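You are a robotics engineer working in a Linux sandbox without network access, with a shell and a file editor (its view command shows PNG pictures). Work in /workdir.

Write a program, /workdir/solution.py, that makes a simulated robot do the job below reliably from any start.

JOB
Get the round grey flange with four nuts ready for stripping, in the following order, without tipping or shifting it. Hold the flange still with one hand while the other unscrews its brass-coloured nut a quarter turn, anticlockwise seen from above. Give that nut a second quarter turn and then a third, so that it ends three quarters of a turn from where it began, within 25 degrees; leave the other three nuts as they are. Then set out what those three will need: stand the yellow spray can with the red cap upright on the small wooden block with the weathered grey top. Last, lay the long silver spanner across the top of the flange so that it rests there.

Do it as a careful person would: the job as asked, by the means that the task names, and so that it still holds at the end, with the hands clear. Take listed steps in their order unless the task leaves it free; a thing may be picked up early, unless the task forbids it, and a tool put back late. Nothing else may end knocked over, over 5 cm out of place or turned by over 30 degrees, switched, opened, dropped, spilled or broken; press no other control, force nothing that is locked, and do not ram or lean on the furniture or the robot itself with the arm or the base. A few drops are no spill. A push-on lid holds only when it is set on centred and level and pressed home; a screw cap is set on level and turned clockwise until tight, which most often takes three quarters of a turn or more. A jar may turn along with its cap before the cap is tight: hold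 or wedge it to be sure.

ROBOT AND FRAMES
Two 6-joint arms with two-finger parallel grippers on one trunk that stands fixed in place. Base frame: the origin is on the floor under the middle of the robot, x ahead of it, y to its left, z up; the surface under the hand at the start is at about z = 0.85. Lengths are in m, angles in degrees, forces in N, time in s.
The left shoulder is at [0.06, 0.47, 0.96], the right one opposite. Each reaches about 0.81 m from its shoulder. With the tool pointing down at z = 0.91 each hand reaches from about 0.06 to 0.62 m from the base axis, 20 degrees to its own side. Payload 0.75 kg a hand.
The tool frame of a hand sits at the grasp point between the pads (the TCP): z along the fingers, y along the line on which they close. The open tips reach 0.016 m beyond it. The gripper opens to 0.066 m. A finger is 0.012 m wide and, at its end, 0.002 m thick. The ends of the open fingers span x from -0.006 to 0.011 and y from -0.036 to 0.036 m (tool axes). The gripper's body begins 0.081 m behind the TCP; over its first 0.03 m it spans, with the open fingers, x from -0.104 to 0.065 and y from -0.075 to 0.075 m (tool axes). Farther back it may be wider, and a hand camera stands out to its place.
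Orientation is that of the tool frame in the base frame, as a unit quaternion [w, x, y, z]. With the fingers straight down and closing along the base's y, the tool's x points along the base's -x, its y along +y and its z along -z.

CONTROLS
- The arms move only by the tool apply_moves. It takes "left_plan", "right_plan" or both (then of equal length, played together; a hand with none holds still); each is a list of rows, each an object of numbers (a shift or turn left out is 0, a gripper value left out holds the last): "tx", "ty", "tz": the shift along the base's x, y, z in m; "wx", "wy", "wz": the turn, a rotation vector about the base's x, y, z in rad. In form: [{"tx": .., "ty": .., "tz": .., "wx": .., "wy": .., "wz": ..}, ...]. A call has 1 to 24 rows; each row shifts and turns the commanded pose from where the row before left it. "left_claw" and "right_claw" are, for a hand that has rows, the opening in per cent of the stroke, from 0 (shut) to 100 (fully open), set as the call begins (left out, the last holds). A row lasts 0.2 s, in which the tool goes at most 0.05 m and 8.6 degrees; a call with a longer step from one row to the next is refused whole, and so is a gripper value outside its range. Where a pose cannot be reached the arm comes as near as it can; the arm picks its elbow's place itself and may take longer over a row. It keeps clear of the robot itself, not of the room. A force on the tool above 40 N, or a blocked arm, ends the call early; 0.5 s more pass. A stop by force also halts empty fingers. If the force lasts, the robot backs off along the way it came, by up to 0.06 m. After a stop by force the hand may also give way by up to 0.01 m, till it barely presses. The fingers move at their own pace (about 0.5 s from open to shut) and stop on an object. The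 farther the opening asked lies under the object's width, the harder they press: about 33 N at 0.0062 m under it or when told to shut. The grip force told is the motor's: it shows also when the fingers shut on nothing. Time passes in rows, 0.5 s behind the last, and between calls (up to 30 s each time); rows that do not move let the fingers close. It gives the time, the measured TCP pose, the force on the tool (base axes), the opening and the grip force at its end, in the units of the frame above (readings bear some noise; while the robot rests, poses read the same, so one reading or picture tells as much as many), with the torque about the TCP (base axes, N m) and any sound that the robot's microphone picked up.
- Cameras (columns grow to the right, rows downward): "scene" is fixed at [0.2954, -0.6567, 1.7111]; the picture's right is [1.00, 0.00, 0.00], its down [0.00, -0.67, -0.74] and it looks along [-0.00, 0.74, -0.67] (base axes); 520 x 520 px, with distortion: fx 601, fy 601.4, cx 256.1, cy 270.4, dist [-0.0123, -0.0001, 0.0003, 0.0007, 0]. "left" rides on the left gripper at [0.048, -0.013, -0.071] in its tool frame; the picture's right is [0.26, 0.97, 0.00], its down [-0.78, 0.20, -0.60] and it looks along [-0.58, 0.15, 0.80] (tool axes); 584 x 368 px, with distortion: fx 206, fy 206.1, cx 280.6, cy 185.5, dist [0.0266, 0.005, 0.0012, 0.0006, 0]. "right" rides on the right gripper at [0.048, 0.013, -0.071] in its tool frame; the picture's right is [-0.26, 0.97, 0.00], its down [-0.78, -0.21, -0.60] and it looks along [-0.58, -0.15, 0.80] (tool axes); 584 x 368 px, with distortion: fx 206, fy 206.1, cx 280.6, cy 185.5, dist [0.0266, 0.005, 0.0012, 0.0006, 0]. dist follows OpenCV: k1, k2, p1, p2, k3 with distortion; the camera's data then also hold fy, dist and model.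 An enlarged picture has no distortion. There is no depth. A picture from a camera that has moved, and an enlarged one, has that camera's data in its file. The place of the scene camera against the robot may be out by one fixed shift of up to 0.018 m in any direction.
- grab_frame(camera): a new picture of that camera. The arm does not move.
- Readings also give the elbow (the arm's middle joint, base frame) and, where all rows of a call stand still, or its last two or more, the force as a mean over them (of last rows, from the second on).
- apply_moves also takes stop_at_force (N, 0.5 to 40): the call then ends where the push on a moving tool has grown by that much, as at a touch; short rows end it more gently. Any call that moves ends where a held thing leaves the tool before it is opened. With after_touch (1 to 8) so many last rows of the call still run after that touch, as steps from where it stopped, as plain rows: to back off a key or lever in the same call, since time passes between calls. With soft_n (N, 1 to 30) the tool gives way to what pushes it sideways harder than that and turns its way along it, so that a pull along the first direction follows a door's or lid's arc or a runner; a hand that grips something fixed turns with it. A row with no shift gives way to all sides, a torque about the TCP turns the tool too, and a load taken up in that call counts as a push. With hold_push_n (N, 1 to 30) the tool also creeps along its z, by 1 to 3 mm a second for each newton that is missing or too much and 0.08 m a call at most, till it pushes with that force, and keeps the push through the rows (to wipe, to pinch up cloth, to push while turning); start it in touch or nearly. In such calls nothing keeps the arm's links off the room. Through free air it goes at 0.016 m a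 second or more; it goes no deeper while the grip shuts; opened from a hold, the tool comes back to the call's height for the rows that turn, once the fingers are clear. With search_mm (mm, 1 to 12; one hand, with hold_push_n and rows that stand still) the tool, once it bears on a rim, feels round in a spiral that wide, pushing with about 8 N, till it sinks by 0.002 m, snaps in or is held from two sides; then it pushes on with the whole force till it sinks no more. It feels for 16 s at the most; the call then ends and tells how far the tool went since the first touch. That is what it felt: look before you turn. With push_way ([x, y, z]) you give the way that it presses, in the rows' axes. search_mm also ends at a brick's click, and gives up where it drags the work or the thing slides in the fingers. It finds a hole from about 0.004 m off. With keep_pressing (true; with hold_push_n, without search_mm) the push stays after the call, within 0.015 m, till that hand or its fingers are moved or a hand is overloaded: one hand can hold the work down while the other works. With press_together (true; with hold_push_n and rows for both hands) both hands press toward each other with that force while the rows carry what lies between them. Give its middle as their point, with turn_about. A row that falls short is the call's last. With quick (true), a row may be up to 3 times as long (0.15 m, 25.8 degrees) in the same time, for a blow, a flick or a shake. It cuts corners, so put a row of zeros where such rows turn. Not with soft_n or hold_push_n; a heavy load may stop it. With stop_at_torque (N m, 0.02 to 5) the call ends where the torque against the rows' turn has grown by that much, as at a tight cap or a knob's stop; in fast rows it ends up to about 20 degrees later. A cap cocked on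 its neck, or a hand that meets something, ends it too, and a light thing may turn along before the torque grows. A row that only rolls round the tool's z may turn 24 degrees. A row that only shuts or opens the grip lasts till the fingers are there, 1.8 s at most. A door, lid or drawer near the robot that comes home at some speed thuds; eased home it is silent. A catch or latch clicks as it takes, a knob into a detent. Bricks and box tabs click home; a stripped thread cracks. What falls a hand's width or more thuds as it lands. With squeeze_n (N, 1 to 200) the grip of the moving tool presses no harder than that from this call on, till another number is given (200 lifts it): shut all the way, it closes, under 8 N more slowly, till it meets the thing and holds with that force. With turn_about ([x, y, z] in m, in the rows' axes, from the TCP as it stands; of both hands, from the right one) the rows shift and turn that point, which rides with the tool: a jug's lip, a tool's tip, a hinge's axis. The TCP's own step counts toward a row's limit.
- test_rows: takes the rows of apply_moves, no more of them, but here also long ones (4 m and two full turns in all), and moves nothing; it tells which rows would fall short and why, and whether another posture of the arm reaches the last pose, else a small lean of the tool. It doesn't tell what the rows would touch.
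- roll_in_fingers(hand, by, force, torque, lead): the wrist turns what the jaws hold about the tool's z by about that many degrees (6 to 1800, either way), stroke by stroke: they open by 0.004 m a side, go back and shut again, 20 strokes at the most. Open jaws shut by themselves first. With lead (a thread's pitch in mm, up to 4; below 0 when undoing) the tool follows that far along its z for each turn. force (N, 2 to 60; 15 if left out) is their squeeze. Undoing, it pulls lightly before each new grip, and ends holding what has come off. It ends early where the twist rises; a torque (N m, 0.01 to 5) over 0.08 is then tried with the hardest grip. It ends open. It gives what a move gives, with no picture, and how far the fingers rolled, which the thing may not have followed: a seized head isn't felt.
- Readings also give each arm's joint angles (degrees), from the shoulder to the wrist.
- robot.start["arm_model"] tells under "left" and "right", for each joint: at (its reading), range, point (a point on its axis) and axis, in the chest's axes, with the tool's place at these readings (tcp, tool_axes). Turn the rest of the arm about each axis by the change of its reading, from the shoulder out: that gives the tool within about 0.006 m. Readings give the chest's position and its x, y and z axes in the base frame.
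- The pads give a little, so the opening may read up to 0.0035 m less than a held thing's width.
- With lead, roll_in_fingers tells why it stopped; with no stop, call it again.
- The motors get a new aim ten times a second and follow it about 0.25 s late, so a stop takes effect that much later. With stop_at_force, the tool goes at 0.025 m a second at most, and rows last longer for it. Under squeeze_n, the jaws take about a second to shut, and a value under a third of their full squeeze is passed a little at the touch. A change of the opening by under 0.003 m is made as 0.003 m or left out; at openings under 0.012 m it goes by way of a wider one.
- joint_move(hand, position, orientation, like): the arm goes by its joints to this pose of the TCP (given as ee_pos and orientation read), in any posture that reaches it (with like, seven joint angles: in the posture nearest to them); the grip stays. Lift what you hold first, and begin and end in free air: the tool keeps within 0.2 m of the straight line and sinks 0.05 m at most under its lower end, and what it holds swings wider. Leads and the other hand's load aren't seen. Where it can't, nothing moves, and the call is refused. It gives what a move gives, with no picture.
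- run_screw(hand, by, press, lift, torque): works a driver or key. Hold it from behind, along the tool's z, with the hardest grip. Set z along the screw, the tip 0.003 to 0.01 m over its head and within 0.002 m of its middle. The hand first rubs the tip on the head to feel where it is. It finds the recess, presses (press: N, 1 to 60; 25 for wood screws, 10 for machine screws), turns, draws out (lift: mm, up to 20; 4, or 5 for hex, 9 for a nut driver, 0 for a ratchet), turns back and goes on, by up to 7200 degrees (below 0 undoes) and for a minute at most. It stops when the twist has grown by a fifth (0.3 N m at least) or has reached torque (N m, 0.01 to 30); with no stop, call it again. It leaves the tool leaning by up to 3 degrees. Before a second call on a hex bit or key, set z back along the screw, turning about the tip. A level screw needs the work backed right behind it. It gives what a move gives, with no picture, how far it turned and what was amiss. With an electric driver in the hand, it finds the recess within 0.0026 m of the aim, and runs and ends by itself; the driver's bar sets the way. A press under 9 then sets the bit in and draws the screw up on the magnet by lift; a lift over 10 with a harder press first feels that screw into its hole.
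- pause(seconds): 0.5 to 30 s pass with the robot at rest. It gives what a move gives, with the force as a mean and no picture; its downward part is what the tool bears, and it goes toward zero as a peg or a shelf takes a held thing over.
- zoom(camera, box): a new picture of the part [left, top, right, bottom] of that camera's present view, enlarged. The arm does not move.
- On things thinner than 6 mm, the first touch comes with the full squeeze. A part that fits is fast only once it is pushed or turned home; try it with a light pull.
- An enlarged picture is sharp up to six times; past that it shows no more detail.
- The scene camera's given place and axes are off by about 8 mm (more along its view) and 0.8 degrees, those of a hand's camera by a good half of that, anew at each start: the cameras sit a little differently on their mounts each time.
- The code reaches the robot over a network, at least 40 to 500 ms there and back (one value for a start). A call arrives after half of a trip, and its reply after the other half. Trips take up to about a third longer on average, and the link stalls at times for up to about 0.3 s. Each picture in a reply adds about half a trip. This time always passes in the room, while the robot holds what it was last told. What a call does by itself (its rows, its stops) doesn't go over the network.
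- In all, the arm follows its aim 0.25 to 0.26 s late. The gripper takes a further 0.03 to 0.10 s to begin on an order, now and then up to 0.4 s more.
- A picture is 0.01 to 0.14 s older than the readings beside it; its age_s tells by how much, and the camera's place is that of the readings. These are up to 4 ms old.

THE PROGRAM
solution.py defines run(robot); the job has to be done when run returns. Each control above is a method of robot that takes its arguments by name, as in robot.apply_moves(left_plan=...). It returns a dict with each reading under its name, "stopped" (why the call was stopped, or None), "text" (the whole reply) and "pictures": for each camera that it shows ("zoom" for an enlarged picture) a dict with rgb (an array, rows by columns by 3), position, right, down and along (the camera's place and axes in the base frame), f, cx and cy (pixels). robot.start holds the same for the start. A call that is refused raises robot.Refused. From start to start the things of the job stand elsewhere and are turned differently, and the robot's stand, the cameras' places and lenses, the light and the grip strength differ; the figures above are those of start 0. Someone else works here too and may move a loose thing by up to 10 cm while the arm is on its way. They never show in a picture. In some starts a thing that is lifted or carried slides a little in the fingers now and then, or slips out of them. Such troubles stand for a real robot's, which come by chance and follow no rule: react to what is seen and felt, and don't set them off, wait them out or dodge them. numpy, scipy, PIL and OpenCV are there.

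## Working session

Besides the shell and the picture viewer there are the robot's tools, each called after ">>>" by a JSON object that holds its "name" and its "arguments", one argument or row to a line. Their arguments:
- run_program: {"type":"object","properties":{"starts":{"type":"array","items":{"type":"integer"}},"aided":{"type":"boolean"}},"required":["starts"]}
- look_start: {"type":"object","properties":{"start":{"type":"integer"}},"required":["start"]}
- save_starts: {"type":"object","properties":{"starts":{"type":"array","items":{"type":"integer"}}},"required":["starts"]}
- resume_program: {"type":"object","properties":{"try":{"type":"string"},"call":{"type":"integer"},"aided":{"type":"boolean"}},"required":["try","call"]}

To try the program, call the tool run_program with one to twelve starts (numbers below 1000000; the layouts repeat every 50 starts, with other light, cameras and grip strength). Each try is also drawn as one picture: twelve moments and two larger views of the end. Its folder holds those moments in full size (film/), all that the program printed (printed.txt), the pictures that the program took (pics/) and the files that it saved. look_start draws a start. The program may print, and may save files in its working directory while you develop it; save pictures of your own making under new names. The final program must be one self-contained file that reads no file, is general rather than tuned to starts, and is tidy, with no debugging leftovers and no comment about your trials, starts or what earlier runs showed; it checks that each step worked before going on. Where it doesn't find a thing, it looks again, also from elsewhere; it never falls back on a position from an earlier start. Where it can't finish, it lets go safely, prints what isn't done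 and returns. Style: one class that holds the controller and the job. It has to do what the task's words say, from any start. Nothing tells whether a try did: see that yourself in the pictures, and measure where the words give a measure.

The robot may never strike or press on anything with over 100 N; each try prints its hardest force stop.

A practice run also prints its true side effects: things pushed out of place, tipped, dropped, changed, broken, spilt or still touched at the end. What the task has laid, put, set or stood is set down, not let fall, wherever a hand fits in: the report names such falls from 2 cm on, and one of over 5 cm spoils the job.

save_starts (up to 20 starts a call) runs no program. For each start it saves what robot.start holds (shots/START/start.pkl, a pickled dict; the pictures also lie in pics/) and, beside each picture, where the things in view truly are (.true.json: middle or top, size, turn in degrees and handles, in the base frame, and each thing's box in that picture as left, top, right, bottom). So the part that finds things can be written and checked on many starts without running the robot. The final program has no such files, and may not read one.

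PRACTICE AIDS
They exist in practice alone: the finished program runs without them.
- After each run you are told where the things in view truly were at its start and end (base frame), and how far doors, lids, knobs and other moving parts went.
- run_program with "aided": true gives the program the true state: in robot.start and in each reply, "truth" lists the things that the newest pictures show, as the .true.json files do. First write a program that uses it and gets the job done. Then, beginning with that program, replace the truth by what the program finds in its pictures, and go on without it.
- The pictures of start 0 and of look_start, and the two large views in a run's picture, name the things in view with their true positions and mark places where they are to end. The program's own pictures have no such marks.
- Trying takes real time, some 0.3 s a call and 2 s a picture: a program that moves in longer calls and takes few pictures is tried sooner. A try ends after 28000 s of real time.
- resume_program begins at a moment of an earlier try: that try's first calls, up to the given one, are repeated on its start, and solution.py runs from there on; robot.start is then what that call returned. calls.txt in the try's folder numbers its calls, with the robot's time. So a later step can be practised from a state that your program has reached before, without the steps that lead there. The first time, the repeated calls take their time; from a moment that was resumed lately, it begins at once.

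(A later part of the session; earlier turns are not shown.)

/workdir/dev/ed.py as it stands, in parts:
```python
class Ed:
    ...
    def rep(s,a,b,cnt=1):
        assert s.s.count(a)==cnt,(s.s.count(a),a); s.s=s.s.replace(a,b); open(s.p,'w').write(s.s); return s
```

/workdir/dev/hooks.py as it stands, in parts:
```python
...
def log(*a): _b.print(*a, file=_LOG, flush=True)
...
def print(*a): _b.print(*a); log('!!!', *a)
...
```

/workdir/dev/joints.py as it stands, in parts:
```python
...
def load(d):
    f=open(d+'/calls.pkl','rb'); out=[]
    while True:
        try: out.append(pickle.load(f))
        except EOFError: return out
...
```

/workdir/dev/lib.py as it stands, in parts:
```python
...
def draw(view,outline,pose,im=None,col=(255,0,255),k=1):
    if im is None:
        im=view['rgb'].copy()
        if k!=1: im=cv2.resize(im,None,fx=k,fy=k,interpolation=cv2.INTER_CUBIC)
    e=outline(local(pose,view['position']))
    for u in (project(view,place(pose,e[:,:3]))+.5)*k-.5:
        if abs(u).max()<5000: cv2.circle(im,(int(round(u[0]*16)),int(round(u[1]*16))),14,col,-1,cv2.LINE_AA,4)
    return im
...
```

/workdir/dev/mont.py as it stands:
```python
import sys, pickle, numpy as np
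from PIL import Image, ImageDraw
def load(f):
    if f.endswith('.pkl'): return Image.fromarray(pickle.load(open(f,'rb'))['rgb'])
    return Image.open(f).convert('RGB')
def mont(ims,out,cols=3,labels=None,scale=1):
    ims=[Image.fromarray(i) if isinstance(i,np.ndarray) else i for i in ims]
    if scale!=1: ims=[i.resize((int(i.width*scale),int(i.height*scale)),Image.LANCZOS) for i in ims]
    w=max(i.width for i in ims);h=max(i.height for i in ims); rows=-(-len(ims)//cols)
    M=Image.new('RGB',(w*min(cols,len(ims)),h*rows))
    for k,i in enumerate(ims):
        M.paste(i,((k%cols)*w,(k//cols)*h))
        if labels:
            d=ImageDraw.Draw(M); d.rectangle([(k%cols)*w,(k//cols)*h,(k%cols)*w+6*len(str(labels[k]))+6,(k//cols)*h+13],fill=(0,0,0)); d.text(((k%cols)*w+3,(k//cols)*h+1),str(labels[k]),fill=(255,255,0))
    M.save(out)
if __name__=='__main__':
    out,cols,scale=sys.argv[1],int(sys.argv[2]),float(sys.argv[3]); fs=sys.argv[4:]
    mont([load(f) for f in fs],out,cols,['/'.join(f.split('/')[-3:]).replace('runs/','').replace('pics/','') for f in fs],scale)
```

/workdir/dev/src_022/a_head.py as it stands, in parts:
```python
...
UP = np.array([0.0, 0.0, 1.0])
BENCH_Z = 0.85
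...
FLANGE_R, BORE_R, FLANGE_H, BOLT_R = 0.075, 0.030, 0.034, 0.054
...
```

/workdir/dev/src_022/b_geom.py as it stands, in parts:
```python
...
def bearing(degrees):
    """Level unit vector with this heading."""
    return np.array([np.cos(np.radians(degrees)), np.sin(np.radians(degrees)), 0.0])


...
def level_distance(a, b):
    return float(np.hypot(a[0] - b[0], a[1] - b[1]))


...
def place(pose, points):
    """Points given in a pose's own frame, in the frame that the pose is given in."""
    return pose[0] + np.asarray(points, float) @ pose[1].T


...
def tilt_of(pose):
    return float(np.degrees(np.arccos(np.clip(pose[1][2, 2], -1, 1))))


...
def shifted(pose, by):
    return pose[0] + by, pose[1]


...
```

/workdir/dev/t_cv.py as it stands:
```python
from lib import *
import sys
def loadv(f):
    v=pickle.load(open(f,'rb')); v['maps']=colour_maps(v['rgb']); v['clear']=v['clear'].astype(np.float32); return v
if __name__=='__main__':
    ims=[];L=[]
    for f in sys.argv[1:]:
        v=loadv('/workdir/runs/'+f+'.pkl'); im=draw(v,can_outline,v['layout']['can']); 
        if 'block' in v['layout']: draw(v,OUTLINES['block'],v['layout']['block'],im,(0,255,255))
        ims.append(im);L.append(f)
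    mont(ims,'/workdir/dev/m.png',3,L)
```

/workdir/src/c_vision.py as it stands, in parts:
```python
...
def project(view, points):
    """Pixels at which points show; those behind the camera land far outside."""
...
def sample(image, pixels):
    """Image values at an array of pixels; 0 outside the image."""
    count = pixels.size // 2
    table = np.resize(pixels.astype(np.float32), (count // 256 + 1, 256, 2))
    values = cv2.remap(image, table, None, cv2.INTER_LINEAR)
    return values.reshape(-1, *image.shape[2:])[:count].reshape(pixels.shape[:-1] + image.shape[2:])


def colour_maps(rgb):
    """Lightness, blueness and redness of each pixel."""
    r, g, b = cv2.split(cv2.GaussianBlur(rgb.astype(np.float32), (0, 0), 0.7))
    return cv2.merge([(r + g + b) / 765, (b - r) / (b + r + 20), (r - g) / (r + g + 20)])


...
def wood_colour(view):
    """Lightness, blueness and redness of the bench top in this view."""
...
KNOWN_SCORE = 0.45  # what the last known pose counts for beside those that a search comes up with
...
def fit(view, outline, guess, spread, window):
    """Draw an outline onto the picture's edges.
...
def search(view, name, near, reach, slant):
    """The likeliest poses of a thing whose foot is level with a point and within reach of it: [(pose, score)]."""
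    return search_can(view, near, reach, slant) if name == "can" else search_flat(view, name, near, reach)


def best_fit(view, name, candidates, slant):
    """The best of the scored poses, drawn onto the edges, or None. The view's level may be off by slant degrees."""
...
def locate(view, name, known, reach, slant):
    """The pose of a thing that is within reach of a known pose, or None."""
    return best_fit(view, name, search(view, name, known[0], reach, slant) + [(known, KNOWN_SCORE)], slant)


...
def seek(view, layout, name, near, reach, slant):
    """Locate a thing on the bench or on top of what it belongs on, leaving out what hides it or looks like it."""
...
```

View /workdir/dev/m.png

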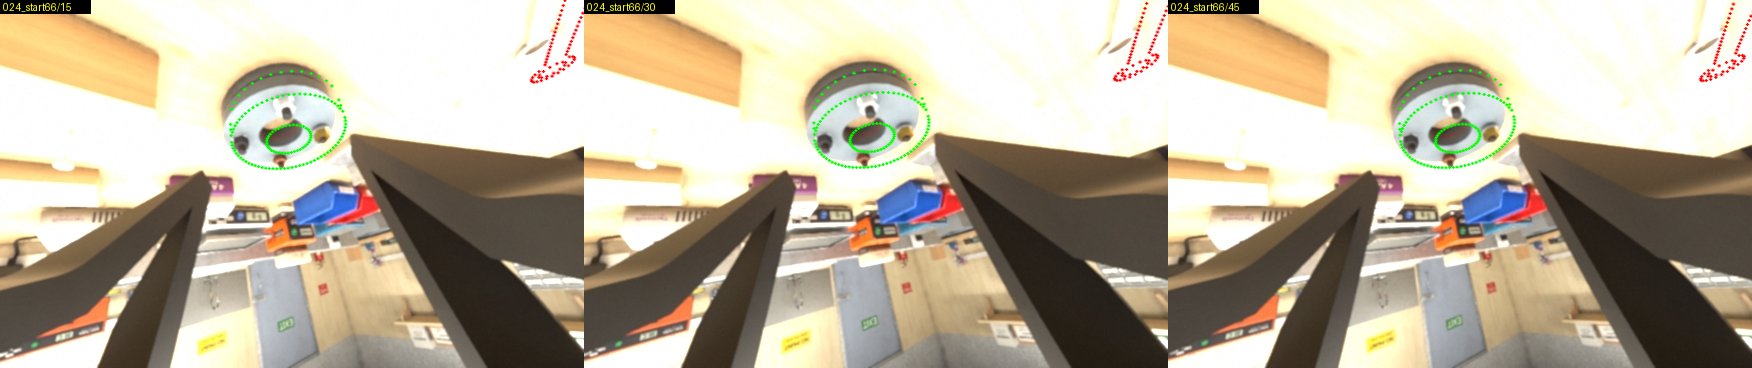

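```bash
cd /workdir/dev; export OMP_NUM_THREADS=1; cat lib.py | head -40; cat > t_66.py <<'E'
from t_cv import *
for n in (15,30,45):
    v=loadv(f'/workdir/runs/024_start66/v{n:03d}_right.pkl'); known=v['layout']['flange']
    print('wood',v['wood'])
    px=project(v,place(known,[[0.06*np.cos(a),0.06*np.sin(a),FLANGE_H] for a in (0.6,2.2,3.9,5.4)])); print(sample(v['maps'],px))
    for pose,score in search(v,'flange',known[0],0.06,4)+[(known,0.45)]:
        f,s,vis=fit(v,flange_outline,pose,[0.02,0.02,0.016,4,4,0.01],0.008)
        print(np.round(pose[0]-known[0],3),round(score,2),'->',np.round(f[0]-known[0],3),round(tilt_of(f),1),round(s,2),round(vis,2))
E
python3 t_66.py
```

```text
import sys,types,glob,pickle,json,os
sys.path.insert(0,'/workdir/dev')
from mont import mont
def build(parts=None):
    fs=sorted(glob.glob('/workdir/src/*.py'))
    return ''.join(open(f).read() for f in fs if parts is None or os.path.basename(f)[0] in parts)
S=types.ModuleType('S'); exec(compile(build(),'solution','exec'),S.__dict__)
globals().update({k:v for k,v in S.__dict__.items() if not k.startswith('__')})
np.set_printoptions(precision=4,suppress=True,linewidth=200)
def qR(q): return Rotation.from_quat([q[1],q[2],q[3],q[0]]).as_matrix()
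def draw(view,outline,pose,im=None,col=(255,0,255),k=1):
    if im is None:
        im=view['rgb'].copy()
        if k!=1: im=cv2.resize(im,None,fx=k,fy=k,interpolation=cv2.INTER_CUBIC)
    e=outline(local(pose,view['position']))
    for u in (project(view,place(pose,e[:,:3]))+.5)*k-.5:
        if abs(u).max()<5000: cv2.circle(im,(int(round(u[0]*16)),int(round(u[1]*16))),14,col,-1,cv2.LINE_AA,4)
    return im
TN=dict(flange='bolted pipe flange',can='rust remover',block='weathered block',spanner='bench spanner',beam='pine trial beam')
wood [ 0.718  -0.1725  0.0729]
[[ 0.8884  0.0211 -0.0172]
 [ 0.9567  0.0363 -0.0282]
 [ 0.9586  0.02   -0.0165]
 [ 0.9897 -0.0123  0.0001]]
[0. 0. 0.] 0.45 -> [-0.005  0.002 -0.002] 2.6 0.16 1.0
wood [ 0.8196 -0.1293  0.0389]
[[ 0.8413  0.0219 -0.0185]
 [ 0.8912  0.0376 -0.0295]
 [ 0.8943  0.0183 -0.018 ]
 [ 0.9687 -0.0454  0.0001]]
[0. 0. 0.] 0.45 -> [-0.002  0.009 -0.007] 1.3 0.19 1.0
wood [ 0.8391 -0.1268  0.0338]
[[ 0.8256  0.0203 -0.0179]
 [ 0.8874  0.0375 -0.0292]
 [ 0.8828  0.0168 -0.0147]
 [ 0.9682 -0.0476  0.0005]]
[0. 0. 0.] 0.45 -> [ 0.005 -0.008 -0.015] 3.3 0.81 1.0
```

```bash
cd /workdir/dev; export OMP_NUM_THREADS=1; grep -h "Trouble" ../runs/0{19,20,21,22,23,24}_*/printed.txt | sort | uniq -c | sort -rn; ls ../runs | grep -E "^0(19|2[0-4])" | wc -l; cat > t_clip.py <<'E'
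from t_cv import *
import re
for run in sorted(glob.glob('/workdir/runs/02[0-4]_*')):
    out={}
    for f in sorted(glob.glob(run+'/v*.pkl')):
        cam=f.split('_')[-1][:-4]; v=pickle.load(open(f,'rb'))
        if v['rgb'].shape[:2] not in ((368,584),(520,520)) or 'dist' not in v or not np.any(v['dist']): continue
        x, y = np.meshgrid(np.arange(0.25, 0.75, 0.01), np.arange(-0.7, 0.7, 0.01))
        px=project(v,np.dstack([x,y,np.full_like(x,BENCH_Z)])); cl=sample(v['clear'].astype(np.float32),px)>0.99
        c=sample(v['rgb'].astype(np.float32),px)[cl]
        if len(c)>30: out.setdefault(cam,[]).append(((c[:,0]>250).mean(),(c[:,2]>250).mean()))
    print(os.path.basename(run),' '.join(f"{k}: R {np.max(a,0)[0]:.2f} B {np.max(a,0)[1]:.2f}" for k,a in sorted(out.items())))
E
python3 t_clip.py
```

```text
     19 Trouble: the spanner is not where it was.
     18 Trouble: the spanner is not under the fingers.
     18 Trouble: the right hand missed the flange's top.
      9 Trouble: the right arm was stopped on its way.
      3 Trouble: there is no place to set the can aside.
      2 Trouble: the spanner is not between the fingers.
      2 Trouble: the flange is not where it was.
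      2 Trouble: the flange is not under the right hand.
      2 Trouble: the can is not between the fingers.
      1 Trouble: the right hand has lost its hold.
      1 Trouble: the brass nut does not show clearly.
      1 Trouble: cannot find the spanner.
39
020_start19 
021_start15 left: R 0.52 B 0.02 right: R 0.69 B 0.08 scene: R 0.00 B 0.00
021_start19 left: R 0.77 B 0.24 right: R 0.44 B 0.06 scene: R 0.26 B 0.00
021_start24 left: R 0.15 B 0.00 right: R 0.37 B 0.02 scene: R 0.07 B 0.00
021_start25 left: R 0.41 B 0.01 right: R 0.47 B 0.01 scene: R 0.48 B 0.01
021_start27 left: R 0.10 B 0.04 right: R 0.12 B 0.00 scene: R 0.09 B 0.00
021_start28 left: R 0.17 B 0.07 right: R 0.01 B 0.00 scene: R 0.01 B 0.00
021_start29 left: R 0.00 B 0.00 right: R 0.41 B 0.07 scene: R 0.03 B 0.00
021_start30 left: R 0.33 B 0.04 right: R 0.16 B 0.00 scene: R 0.00 B 0.00
022_start0 left: R 0.64 B 0.06 right: R 0.56 B 0.05 scene: R 0.42 B 0.01
022_start1 left: R 0.35 B 0.06 right: R 0.43 B 0.02 scene: R 0.63 B 0.00
022_start23 left: R 0.09 B 0.03 right: R 0.55 B 0.00 scene: R 0.80 B 0.08
022_start26 left: R 0.73 B 0.00 right: R 0.71 B 0.16 scene: R 0.10 B 0.00
022_start31 left: R 0.53 B 0.06 right: R 0.42 B 0.00 scene: R 0.50 B 0.00
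022_start32 left: R 0.21 B 0.00 right: R 0.48 B 0.03 scene: R 0.00 B 0.00
022_start33 left: R 0.54 B 0.06 right: R 0.16 B 0.00 scene: R 0.01 B 0.01
022_start34 left: R 0.44 B 0.00 right: R 0.57 B 0.08 scene: R 0.16 B 0.01
023_start50 left: R 0.14 B 0.01 right: R 0.56 B 0.13 scene: R 0.00 B 0.00
023_start52 left: R 0.84 B 0.06 right: R 0.00 B 0.00 scene: R 0.40 B 0.00
023_start53 left: R 0.62 B 0.09 right: R 0.55 B 0.00 scene: R 0.00 B 0.00
023_start54 left: R 0.00 B 0.00 right: R 0.07 B 0.00 scene: R 0.66 B 0.03
023_start55 left: R 0.58 B 0.04 right: R 0.10 B 0.00 scene: R 0.13 B 0.00
023_start57 left: R 0.00 B 0.00 right: R 0.17 B 0.00 scene: R 0.13 B 0.01
023_start58 left: R 0.69 B 0.06 right: R 0.66 B 0.11 scene: R 0.85 B 0.11
023_start73 left: R 0.32 B 0.01 right: R 0.48 B 0.02 scene: R 0.17 B 0.00
024_start50 left: R 0.13 B 0.01 right: R 0.58 B 0.07 scene: R 0.00 B 0.00
024_start60 left: R 0.36 B 0.03 right: R 0.31 B 0.00 scene: R 0.13 B 0.00
024_start61 left: R 0.65 B 0.16 right: R 0.52 B 0.09 scene: R 0.57 B 0.11
024_start66 left: R 0.55 B 0.03 right: R 0.88 B 0.57 scene: R 0.00 B 0.00
024_start71 left: R 0.71 B 0.02 right: R 0.66 B 0.15 scene: R 0.69 B 0.01
024_start73 left: R 0.38 B 0.02 right: R 0.47 B 0.01 scene: R 0.17 B 0.00
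```

```bash
cd /workdir/dev; export OMP_NUM_THREADS=1; cat > t_expo.py <<'E'
from t_cv import *
import re,collections
level=float(sys.argv[1]); cams=sys.argv[2].split(','); pat=sys.argv[3] if len(sys.argv)>3 else '02[34]_*'
def expose(v,level):
    x, y = np.meshgrid(np.arange(0.25, 0.75, 0.01), np.arange(-0.7, 0.7, 0.01))
    px=project(v,np.dstack([x,y,np.full_like(x,BENCH_Z)])); cl=sample(v['clear'],px)>0.99
    c=sample(v['rgb'].astype(np.float32),px)[cl]
    if len(c)<30 or not level: return v
    g=max(1,level/np.percentile(c[:,2],60))
    rgb=np.clip(v['rgb']*g,0,255).astype(np.uint8); w=dict(v,rgb=rgb,maps=colour_maps(rgb)); w['wood']=wood_colour(w); return w
if __name__=='__main__':
  res=collections.Counter(); bad=[]
  for run in sorted(glob.glob('/workdir/runs/'+pat)):
    L=open(run+'/log.txt').read().split('\n'); seen=collections.Counter()
    for a,b in zip(L,L[1:]):
        m=re.match(r'  v(\d+)_(\w+)$',a); k=re.match(r'  > best_fit \((\w+), ([\d.]+)\) -> \(\[(.*?)\]',b)
        if not(m and k) or m[2] not in cams: continue
        name,slant,pos=k[1],float(k[2]),np.array(k[3].split(),float)/1000; key=(m[2],name,slant)
        seen[key]+=1
        if seen[key]>3: continue
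        v=expose(loadv(f'{run}/v{m[1]}_{m[2]}.pkl'),level); lay=v['layout']
        if name not in lay: continue
        r=locate(v,name,lay[name],0.06,slant) if name=='flange' else seek(v,lay,name,lay[name][0],0.14,slant)
        o='none' if r is None else 'ok' if level_distance(r[0],pos)<0.008 else 'wrong'
        res[key+(o,)]+=1
        if o!='ok': bad.append(f"{os.path.basename(run)}/{int(m[1])}:{name}:{o}"+('' if r is None else f':{level_distance(r[0],pos)*1000:.0f}'))
  for k in sorted(res): print(k,res[k])
  print(' '.join(bad))
E
(python3 t_expo.py 235 left,right > o1.txt &  python3 t_expo.py 260 left,right > o2.txt; wait); cat o1.txt o2.txt
```

```text
('left', 'block', 2.0, 'ok') 1
('left', 'flange', 2.0, 'none') 1
('left', 'flange', 2.0, 'ok') 38
('left', 'flange', 4.0, 'ok') 23
('left', 'spanner', 2.0, 'none') 2
('left', 'spanner', 2.0, 'ok') 28
('right', 'can', 2.0, 'ok') 33
('right', 'flange', 2.0, 'none') 3
('right', 'flange', 2.0, 'ok') 27
('right', 'flange', 4.0, 'none') 3
('right', 'flange', 4.0, 'ok') 17
('right', 'flange', 4.0, 'wrong') 1
023_start50/98:flange:none 023_start50/314:spanner:none 023_start53/13:flange:none 023_start58/18:flange:none 023_start73/13:flange:wrong:22 023_start73/44:flange:none 024_start50/49:flange:none 024_start50/58:flange:none 024_start66/209:spanner:none 024_start73/12:flange:none
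('left', 'block', 2.0, 'none') 1
('left', 'flange', 2.0, 'none') 3
('left', 'flange', 2.0, 'ok') 36
('left', 'flange', 4.0, 'none') 1
('left', 'flange', 4.0, 'ok') 22
('left', 'spanner', 2.0, 'none') 25
('left', 'spanner', 2.0, 'ok') 5
('right', 'can', 2.0, 'ok') 33
('right', 'flange', 2.0, 'none') 8
('right', 'flange', 2.0, 'ok') 22
('right', 'flange', 4.0, 'none') 5
('right', 'flange', 4.0, 'ok') 16
023_start50/98:flange:none 023_start50/108:flange:none 023_start50/314:spanner:none 023_start52/20:flange:none 023_start52/164:spanner:none 023_start52/177:spanner:none 023_start52/203:spanner:none 023_start53/13:flange:none 023_start53/152:spanner:none 023_start53/190:spanner:none 023_start54/202:spanner:none 023_start54/227:spanner:none 023_start55/167:spanner:none 023_start55/192:spanner:none 023_start57/28:flange:none 023_start57/158:spanner:none 023_start57/171:spanner:none 023_start58/18:flange:none 023_start58/28:flange:none 023_start58/171:block:none 023_start58/202:spanner:none 023_start58/227:spanner:none 023_start73/13:flange:none 023_start73/44:flange:none 024_start50/49:flange:none 024_start50/58:flange:none 024_start50/239:spanner:none 024_start50/266:spanner:none 024_start60/8:flange:none 024_start60/183:spanner:none 024_start60/211:spanner:none 024_start61/18:flange:none 024_start61/20:flange:none 024_start61/162:spanner:none 024_start66/45:flange:none 024_start66/51:flange:none 024_start66/209:spanner:none 024_start66/226:spanner:none 024_start71/189:spanner:none 024_start71/217:spanner:none 024_start73/12:flange:none 024_start73/376:spanner:none 024_start73/393:spanner:none
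```

```bash
cd /workdir/dev; export OMP_NUM_THREADS=1; cat > t_lev.py <<'E'
from t_cv import *
import re,collections
out=collections.defaultdict(list)
for run in sorted(glob.glob('/workdir/runs/02[1-4]_*')):
    L=open(run+'/log.txt').read().split('\n'); best={}
    for a,b in zip(L,L[1:]):
        m=re.match(r'  v(\d+)_(\w+)$',a); k=re.match(r'  > best_fit \((\w+), ([\d.]+)\)',b)
        if not(m and k): continue
        v=pickle.load(open(f'{run}/v{m[1]}_{m[2]}.pkl','rb'))
        x, y = np.meshgrid(np.arange(0.25, 0.75, 0.01), np.arange(-0.7, 0.7, 0.01))
        px=project(v,np.dstack([x,y,np.full_like(x,BENCH_Z)])); cl=sample(v['clear'].astype(np.float32),px)>0.99
        c=sample(v['rgb'].astype(np.float32),px)[cl]
        if len(c)>30: key=(m[2],k[1],k[2]); best[key]=max(best.get(key,0),np.percentile(c[:,2],60))
    for k,x in best.items(): out[k].append(int(x))
for k in sorted(out): print(k,sorted(out[k]))
E
python3 t_lev.py
```

```text
('left', 'block', '2') [180]
('left', 'flange', '2') [115, 130, 141, 150, 152, 152, 157, 157, 159, 159, 160, 162, 163, 163, 168, 172, 173, 174, 176, 176, 178, 178, 180, 182, 184, 184, 191, 204, 213]
('left', 'flange', '4') [109, 115, 134, 142, 142, 147, 149, 150, 152, 155, 155, 156, 157, 157, 158, 160, 161, 167, 168, 171, 172, 173, 175, 176, 177, 177, 181, 186, 190, 190]
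('left', 'spanner', '2') [132, 140, 147, 149, 151, 151, 152, 155, 157, 163, 165, 167, 167, 169, 169, 169, 170, 172, 174, 175, 176, 181, 182, 186, 189, 192, 194, 195, 215]
('right', 'can', '2') [145, 146, 147, 149, 150, 152, 153, 155, 156, 159, 161, 166, 167, 168, 172, 173, 173, 175, 177, 178, 182, 183, 184, 186, 186, 187, 190, 199, 205, 253]
('right', 'flange', '2') [141, 142, 147, 151, 154, 157, 157, 161, 161, 161, 164, 164, 168, 168, 170, 170, 171, 174, 178, 178, 180, 181, 185, 187, 191, 191, 191, 198, 199, 231]
('right', 'flange', '4') [132, 136, 144, 144, 146, 148, 149, 150, 151, 156, 156, 159, 159, 160, 160, 165, 166, 168, 168, 169, 169, 176, 177, 177, 178, 185, 186, 187, 196, 254]
('right', 'spanner', '2') [168]
('scene', 'block', '0.8') [204]
('scene', 'can', '0.8') [128, 128, 128, 144, 149, 154, 155, 156, 157, 157, 157, 159, 161, 163, 163, 164, 166, 166, 167, 168, 169, 170, 171, 180, 182, 183, 184, 187, 202, 203]
('scene', 'can', '3') [113, 113, 116, 130, 132, 133, 134, 139, 140, 141, 142, 142, 148, 149, 149, 149, 150, 150, 152, 155, 158, 158, 159, 159, 162, 166, 169, 176, 181]
('scene', 'flange', '0.8') [128, 128, 129, 145, 149, 155, 155, 156, 156, 157, 158, 159, 161, 163, 163, 163, 164, 166, 166, 167, 170, 170, 171, 180, 182, 183, 186, 187, 202, 203]
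('scene', 'spanner', '0.8') [127]
```

```bash
cd /workdir; cp -r src dev/src_024; cd dev; export OMP_NUM_THREADS=1; python3 - <<'E'
from ed import Ed
e=Ed('/workdir/src/c_vision.py')
e.rep('''    """The pose of a thing that is within reach of a known pose, or None."""
    return best_fit(view, name, search(view, name, known[0], reach, slant) + [(known, KNOWN_SCORE)], slant)
''','''    """The pose of a thing that is within reach of a known pose, or None. Where its colour fails, edges have to do."""
    around = [(shifted(known, radius * bearing(way)), 0.8 * KNOWN_SCORE)
              for radius in (0.01, 0.02, 0.03) for way in range(0, 360, 36)]
    return (best_fit(view, name, search(view, name, known[0], reach, slant) + [(known, KNOWN_SCORE)], slant)
            or best_fit(view, name, around, slant))
''')
E
cat ed.py; (python3 t_expo.py 235 left,right > o1.txt &  python3 t_expo.py 260 left,right > o2.txt; wait); cat o1.txt; cat o2.txt | cut -c1-1200
```

```text
class Ed:
    def __init__(s,p): s.p='/workdir/'+p; s.s=open(s.p).read()
    def rep(s,a,b,cnt=1):
        assert s.s.count(a)==cnt,(s.s.count(a),a); s.s=s.s.replace(a,b); open(s.p,'w').write(s.s); return s
('left', 'block', 2.0, 'ok') 1
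('left', 'flange', 2.0, 'none') 1
('left', 'flange', 2.0, 'ok') 38
('left', 'flange', 4.0, 'ok') 23
('left', 'spanner', 2.0, 'none') 2
('left', 'spanner', 2.0, 'ok') 28
('right', 'can', 2.0, 'ok') 33
('right', 'flange', 2.0, 'none') 3
('right', 'flange', 2.0, 'ok') 27
('right', 'flange', 4.0, 'none') 3
('right', 'flange', 4.0, 'ok') 17
('right', 'flange', 4.0, 'wrong') 1
023_start50/98:flange:none 023_start50/314:spanner:none 023_start53/13:flange:none 023_start58/18:flange:none 023_start73/13:flange:wrong:22 023_start73/44:flange:none 024_start50/49:flange:none 024_start50/58:flange:none 024_start66/209:spanner:none 024_start73/12:flange:none
('left', 'block', 2.0, 'none') 1
('left', 'flange', 2.0, 'none') 3
('left', 'flange', 2.0, 'ok') 36
('left', 'flange', 4.0, 'none') 1
('left', 'flange', 4.0, 'ok') 22
('left', 'spanner', 2.0, 'none') 25
('left', 'spanner', 2.0, 'ok') 5
('right', 'can', 2.0, 'ok') 33
('right', 'flange', 2.0, 'none') 8
('right', 'flange', 2.0, 'ok') 22
('right', 'flange', 4.0, 'none') 5
('right', 'flange', 4.0, 'ok') 16
023_start50/98:flange:none 023_start50/108:flange:none 023_start50/314:spanner:none 023_start52/20:flange:none 023_start52/164:spanner:none 023_start52/177:spanner:none 023_start52/203:spanner:none 023_start53/13:flange:none 023_start53/152:spanner:none 023_start53/190:spanner:none 023_start54/202:spanner:none 023_start54/227:spanner:none 023_start55/167:spanner:none 023_start55/192:spanner:none 023_start57/28:flange:none 023_start57/158:spanner:none 023_start57/171:spanner:none 023_start58/18:flange:none 023_start58/28:flange:none 023_start58/171:block:none 023_start58/202:spanner:none 023_start58/227:spanner:none 023_start73/13:flange:none 023_start73/44:flange:none 024_start50/49:flange:none 024_start50/58:flange:none 024_start50/239:spanner:none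 024_start50/266:spanner:none 024_start60/8:flange:none 024_start60/183:spanner:none 024_start60/211:spanner:none 024_start61/18:flange:none 024_start61/20:flange:none 024_start61/162:spanner:none 024_start66/45:flange:none 024_start66/51:flange:none 024_start66/209:spanner:none 024_start66/226:spanner:none 024_start71/189:spanner:none 024_start71/217:spanner:none 024_start73/12:flange:none 024_start73/376:spanner:none 024_start73/393:spTraceback (most recent call last):
  File "<stdin>", line 2, in <module>
  File "/workdir/dev/ed.py", line 2, in __init__
    def __init__(s,p): s.p='/workdir/'+p; s.s=open(s.p).read()
                                              ~~~~^^^^^
FileNotFoundError: [Errno 2] No such file or directory: '/workdir//workdir/src/c_vision.py'
```

```bash
cd /workdir/dev; export OMP_NUM_THREADS=1; python3 - <<'E'
from ed import Ed
e=Ed('src/c_vision.py')
e.rep('''    """The pose of a thing that is within reach of a known pose, or None."""
    return best_fit(view, name, search(view, name, known[0], reach, slant) + [(known, KNOWN_SCORE)], slant)
''','''    """The pose of a thing that is within reach of a known pose, or None. Where its colour fails, edges have to do."""
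    around = [(shifted(known, radius * bearing(way)), 0.8 * KNOWN_SCORE)
              for radius in (0.01, 0.02, 0.03) for way in range(0, 360, 36)]
    return (best_fit(view, name, search(view, name, known[0], reach, slant) + [(known, KNOWN_SCORE)], slant)
            or best_fit(view, name, around, slant))
''')
E
(python3 t_expo.py 235 left,right > o1.txt &  python3 t_expo.py 260 left,right > o2.txt; wait); cat o1.txt; cat o2.txt | tr ' ' '\n' | grep -v spanner: | tr '\n' ' '
```

```text
('left', 'block', 2.0, 'ok') 1
('left', 'flange', 2.0, 'ok') 39
('left', 'flange', 4.0, 'ok') 23
('left', 'spanner', 2.0, 'none') 2
('left', 'spanner', 2.0, 'ok') 28
('right', 'can', 2.0, 'ok') 33
('right', 'flange', 2.0, 'ok') 29
('right', 'flange', 2.0, 'wrong') 1
('right', 'flange', 4.0, 'ok') 20
('right', 'flange', 4.0, 'wrong') 1
023_start50/314:spanner:none 023_start73/13:flange:wrong:22 023_start73/44:flange:wrong:11 024_start66/209:spanner:none
('left', 'block', 2.0, 'none') 1 ('left', 'flange', 2.0, 'none') 2 ('left', 'flange', 2.0, 'ok') 37 ('left', 'flange', 4.0, 'ok') 23 ('left', 'spanner', 2.0, 'none') 25 ('left', 'spanner', 2.0, 'ok') 5 ('right', 'can', 2.0, 'ok') 33 ('right', 'flange', 2.0, 'none') 6 ('right', 'flange', 2.0, 'ok') 23 ('right', 'flange', 2.0, 'wrong') 1 ('right', 'flange', 4.0, 'ok') 21 023_start50/98:flange:none 023_start50/108:flange:none 023_start52/20:flange:none 023_start58/171:block:none 023_start73/44:flange:wrong:10 024_start50/49:flange:none 024_start50/58:flange:none 024_start61/18:flange:none 024_start61/20:flange:none 024_start66/51:flange:none 
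```

```bash
cd /workdir/dev; export OMP_NUM_THREADS=1; cat > t_73.py <<'E'
from t_expo import *
import re
ims=[];Ls=[]
for a in sys.argv[1:]:
    run,n,slant=a.split('/'); v=loadv(f'/workdir/runs/{run}/v{int(n):03d}_right.pkl'); known=v['layout']['flange']; slant=float(slant)
    for lev in (0,235):
        w=expose(v,lev); r=locate(w,'flange',known,0.06,slant)
        f,s,vis=fit(w,flange_outline,r,[0.02,0.02,0.016,slant,slant,0.01],0.002)
        print(a,lev,np.round((r[0]-known[0])*1000,1),round(tilt_of(r),1),round(s,2),round(vis,2))
        im=draw(w,flange_outline,r,k=3); c=(project(w,r[0])*3).astype(int); im=np.pad(im,((300,300),(300,300),(0,0)))[c[1]+300-220:c[1]+300+220,c[0]+300-280:c[0]+300+280]
        ims.append(np.ascontiguousarray(im)); Ls.append(f'{a} {lev}')
mont(ims,'/workdir/dev/m.png',2,Ls)
E
python3 t_73.py 023_start73/13/4 023_start73/44/2
```

```text
Traceback (most recent call last):
  File "/workdir/dev/t_73.py", line 1, in <module>
    from t_expo import *
  File "/workdir/dev/t_expo.py", line 3, in <module>
    level=float(sys.argv[1]); cams=sys.argv[2].split(','); pat=sys.argv[3] if len(sys.argv)>3 else '02[34]_*'
ValueError: could not convert string to float: '023_start73/13/4'
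```

View /workdir/dev/m.png

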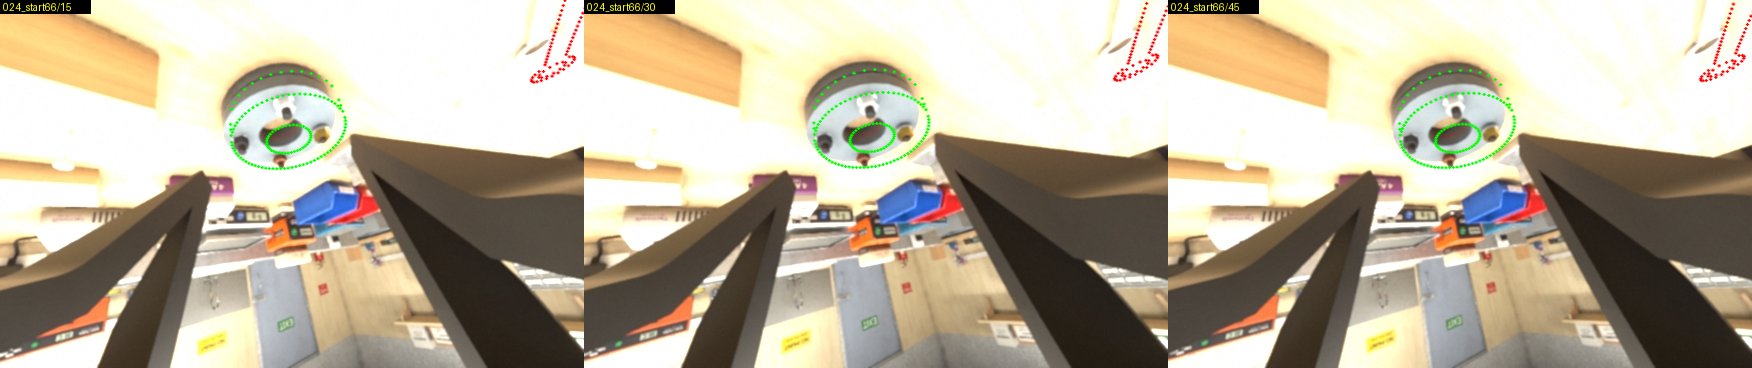

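```bash
cd /workdir/dev; export OMP_NUM_THREADS=1; python3 - <<'E'
s=open('t_expo.py').read()
l="level=float(sys.argv[1]); cams=sys.argv[2].split(','); pat=sys.argv[3] if len(sys.argv)>3 else '02[34]_*'\n"
s=s.replace(l,'').replace("if __name__=='__main__':\n","if __name__=='__main__':\n  "+l)
open('t_expo.py','w').write(s)
E
python3 t_73.py 023_start73/13/4 023_start73/44/2
```

```text
023_start73/13/4 0 [ 11.8  -6.6 -22.9] 2.8 0.89 1.0
023_start73/13/4 235 [ -3.6 -22.1   7.4] 5.9 0.56 1.0
023_start73/44/2 0 [  2.9 -33.3   1. ] 1.1 0.31 0.49
023_start73/44/2 235 [  4.3  -6.  -14.2] 1.5 0.73 0.58
```

View /workdir/dev/m.png

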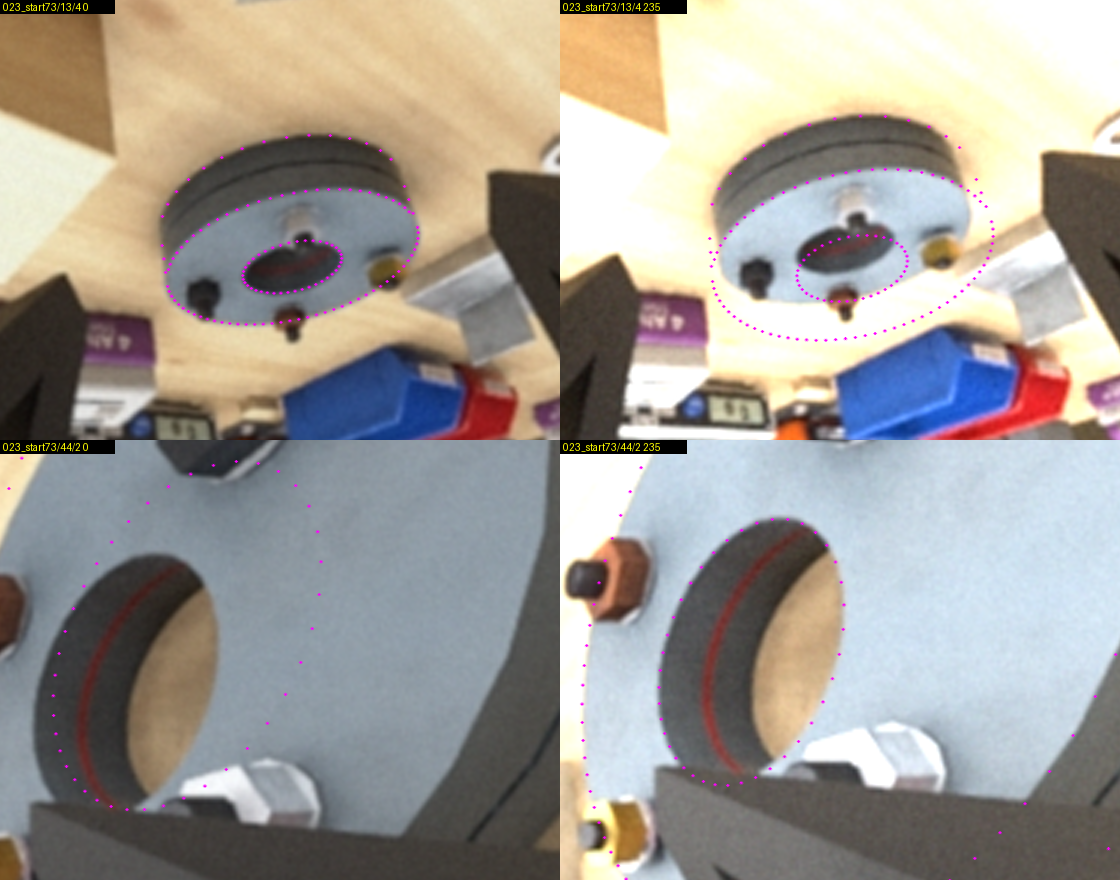

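```bash
cd /workdir/dev; export OMP_NUM_THREADS=1; cat > t_fl.py <<'E'
from t_cv import *
import re,collections,time
rows=[]
for run in sorted(sum([glob.glob('/workdir/runs/'+p) for p in sys.argv[2:]],[])):
    L=open(run+'/log.txt').read().split('\n')
    for a,b in zip(L,L[1:]):
        m=re.match(r'  v(\d+)_(\w+)$',a); k=re.match(r'  > best_fit \(flange, ([\d.]+)\) -> (\(\[(.*?)\]|None)',b)
        if not(m and k) or m[2]=='scene': continue
        slant=float(k[1]); pos=np.array(k[3].split(),float)/1000 if k[3] else None
        v=loadv(f'{run}/v{m[1]}_{m[2]}.pkl'); known=v['layout']['flange']; spread=[0.02,0.02,0.004*slant,slant,slant,0.01]
        c=search(v,'flange',known[0],0.06 if slant==4 else 0.03,slant); n=len(c)
        c+=[(known,0.45)]+[(shifted(known,r*bearing(a)),0) for r in (0.01,0.02) for a in range(0,360,60)]+[(shifted(known,z*UP),0) for z in (-0.02,-0.01,0.01,0.02)]
        fits=[(fit(v,flange_outline,p,spread,0.008),s) for p,s in c]
        rows.append(dict(run=os.path.basename(run),n=int(m[1]),cam=m[2],slant=slant,pos=pos,known=known,nsearch=n,fits=fits))
pickle.dump(rows,open(sys.argv[1],'wb'))
E
(time (python3 t_fl.py f1.pkl '021_*' '024_*' &  python3 t_fl.py f2.pkl '022_*' '023_*'; wait)) 2>&1 | grep real
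cat > t_fl2.py <<'E'
from t_cv import *
rows=pickle.load(open('f1.pkl','rb'))+pickle.load(open('f2.pkl','rb')); print(len(rows))
sup=[]
for r in rows:
    f=r['fits']; cur=max(f[:r['nsearch']+1],key=lambda x:0.5*x[0][1]*min(1,x[0][2]/0.4)+0.5*x[1]); best=max(f,key=lambda x:x[0][1]*min(1,x[0][2]/0.4))
    d=np.linalg.norm(cur[0][0][0]-best[0][0][0])*1000; sup.append(best[0][1])
    if d>3 or best[0][1]<0.6: print(r['run'],r['n'],r['cam'],r['slant'],'logged' if r['pos'] is not None else 'NONE',f'cur sup {cur[0][1]:.2f} vis {cur[0][2]:.2f} sc {cur[1]:.2f} | best sup {best[0][1]:.2f} vis {best[0][2]:.2f} d {d:.1f}',np.round((cur[0][0][0]-r['known'][0])*1000),np.round((best[0][0][0]-r['known'][0])*1000))
print(np.percentile(sup,[0,1,5,25,50]))
E
python3 t_fl2.py
```

```text
real	1m41.769s
501
024_start66 15 right 4.0 NONE cur sup 0.16 vis 1.00 sc 0.45 | best sup 0.69 vis 1.00 d 19.1 [-5.  2. -2.] [  6.  -9. -13.]
024_start66 30 right 4.0 NONE cur sup 0.19 vis 1.00 sc 0.45 | best sup 0.83 vis 1.00 d 20.9 [-2.  9. -7.] [  6.  -9. -13.]
022_start23 107 right 2.0 logged cur sup 0.45 vis 0.79 sc 0.71 | best sup 0.90 vis 0.74 d 15.8 [23. -1.  9.] [ 11. -10.  15.]
022_start23 110 right 2.0 logged cur sup 0.39 vis 0.62 sc 0.73 | best sup 0.87 vis 0.68 d 15.5 [-22. -18.  -1.] [-10.  -9.  -5.]
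022_start33 46 right 2.0 logged cur sup 0.54 vis 0.72 sc 0.71 | best sup 0.54 vis 0.72 d 0.0 [0. 1. 0.] [0. 1. 0.]
023_start54 21 right 2.0 NONE cur sup 0.28 vis 0.85 sc 0.45 | best sup 0.86 vis 0.75 d 14.2 [-3.  2. -4.] [-1.  2. 10.]
023_start73 44 right 2.0 logged cur sup 0.41 vis 0.53 sc 0.73 | best sup 0.89 vis 0.58 d 12.1 [ -1. -16.  -8.] [  4.  -6. -14.]
023_start73 78 right 2.0 NONE cur sup 0.24 vis 0.65 sc 0.33 | best sup 0.24 vis 0.65 d 0.0 [-16. -17.   0.] [-16. -17.   0.]
[0.2362 0.6409 0.7439 0.8469 0.9039]
```

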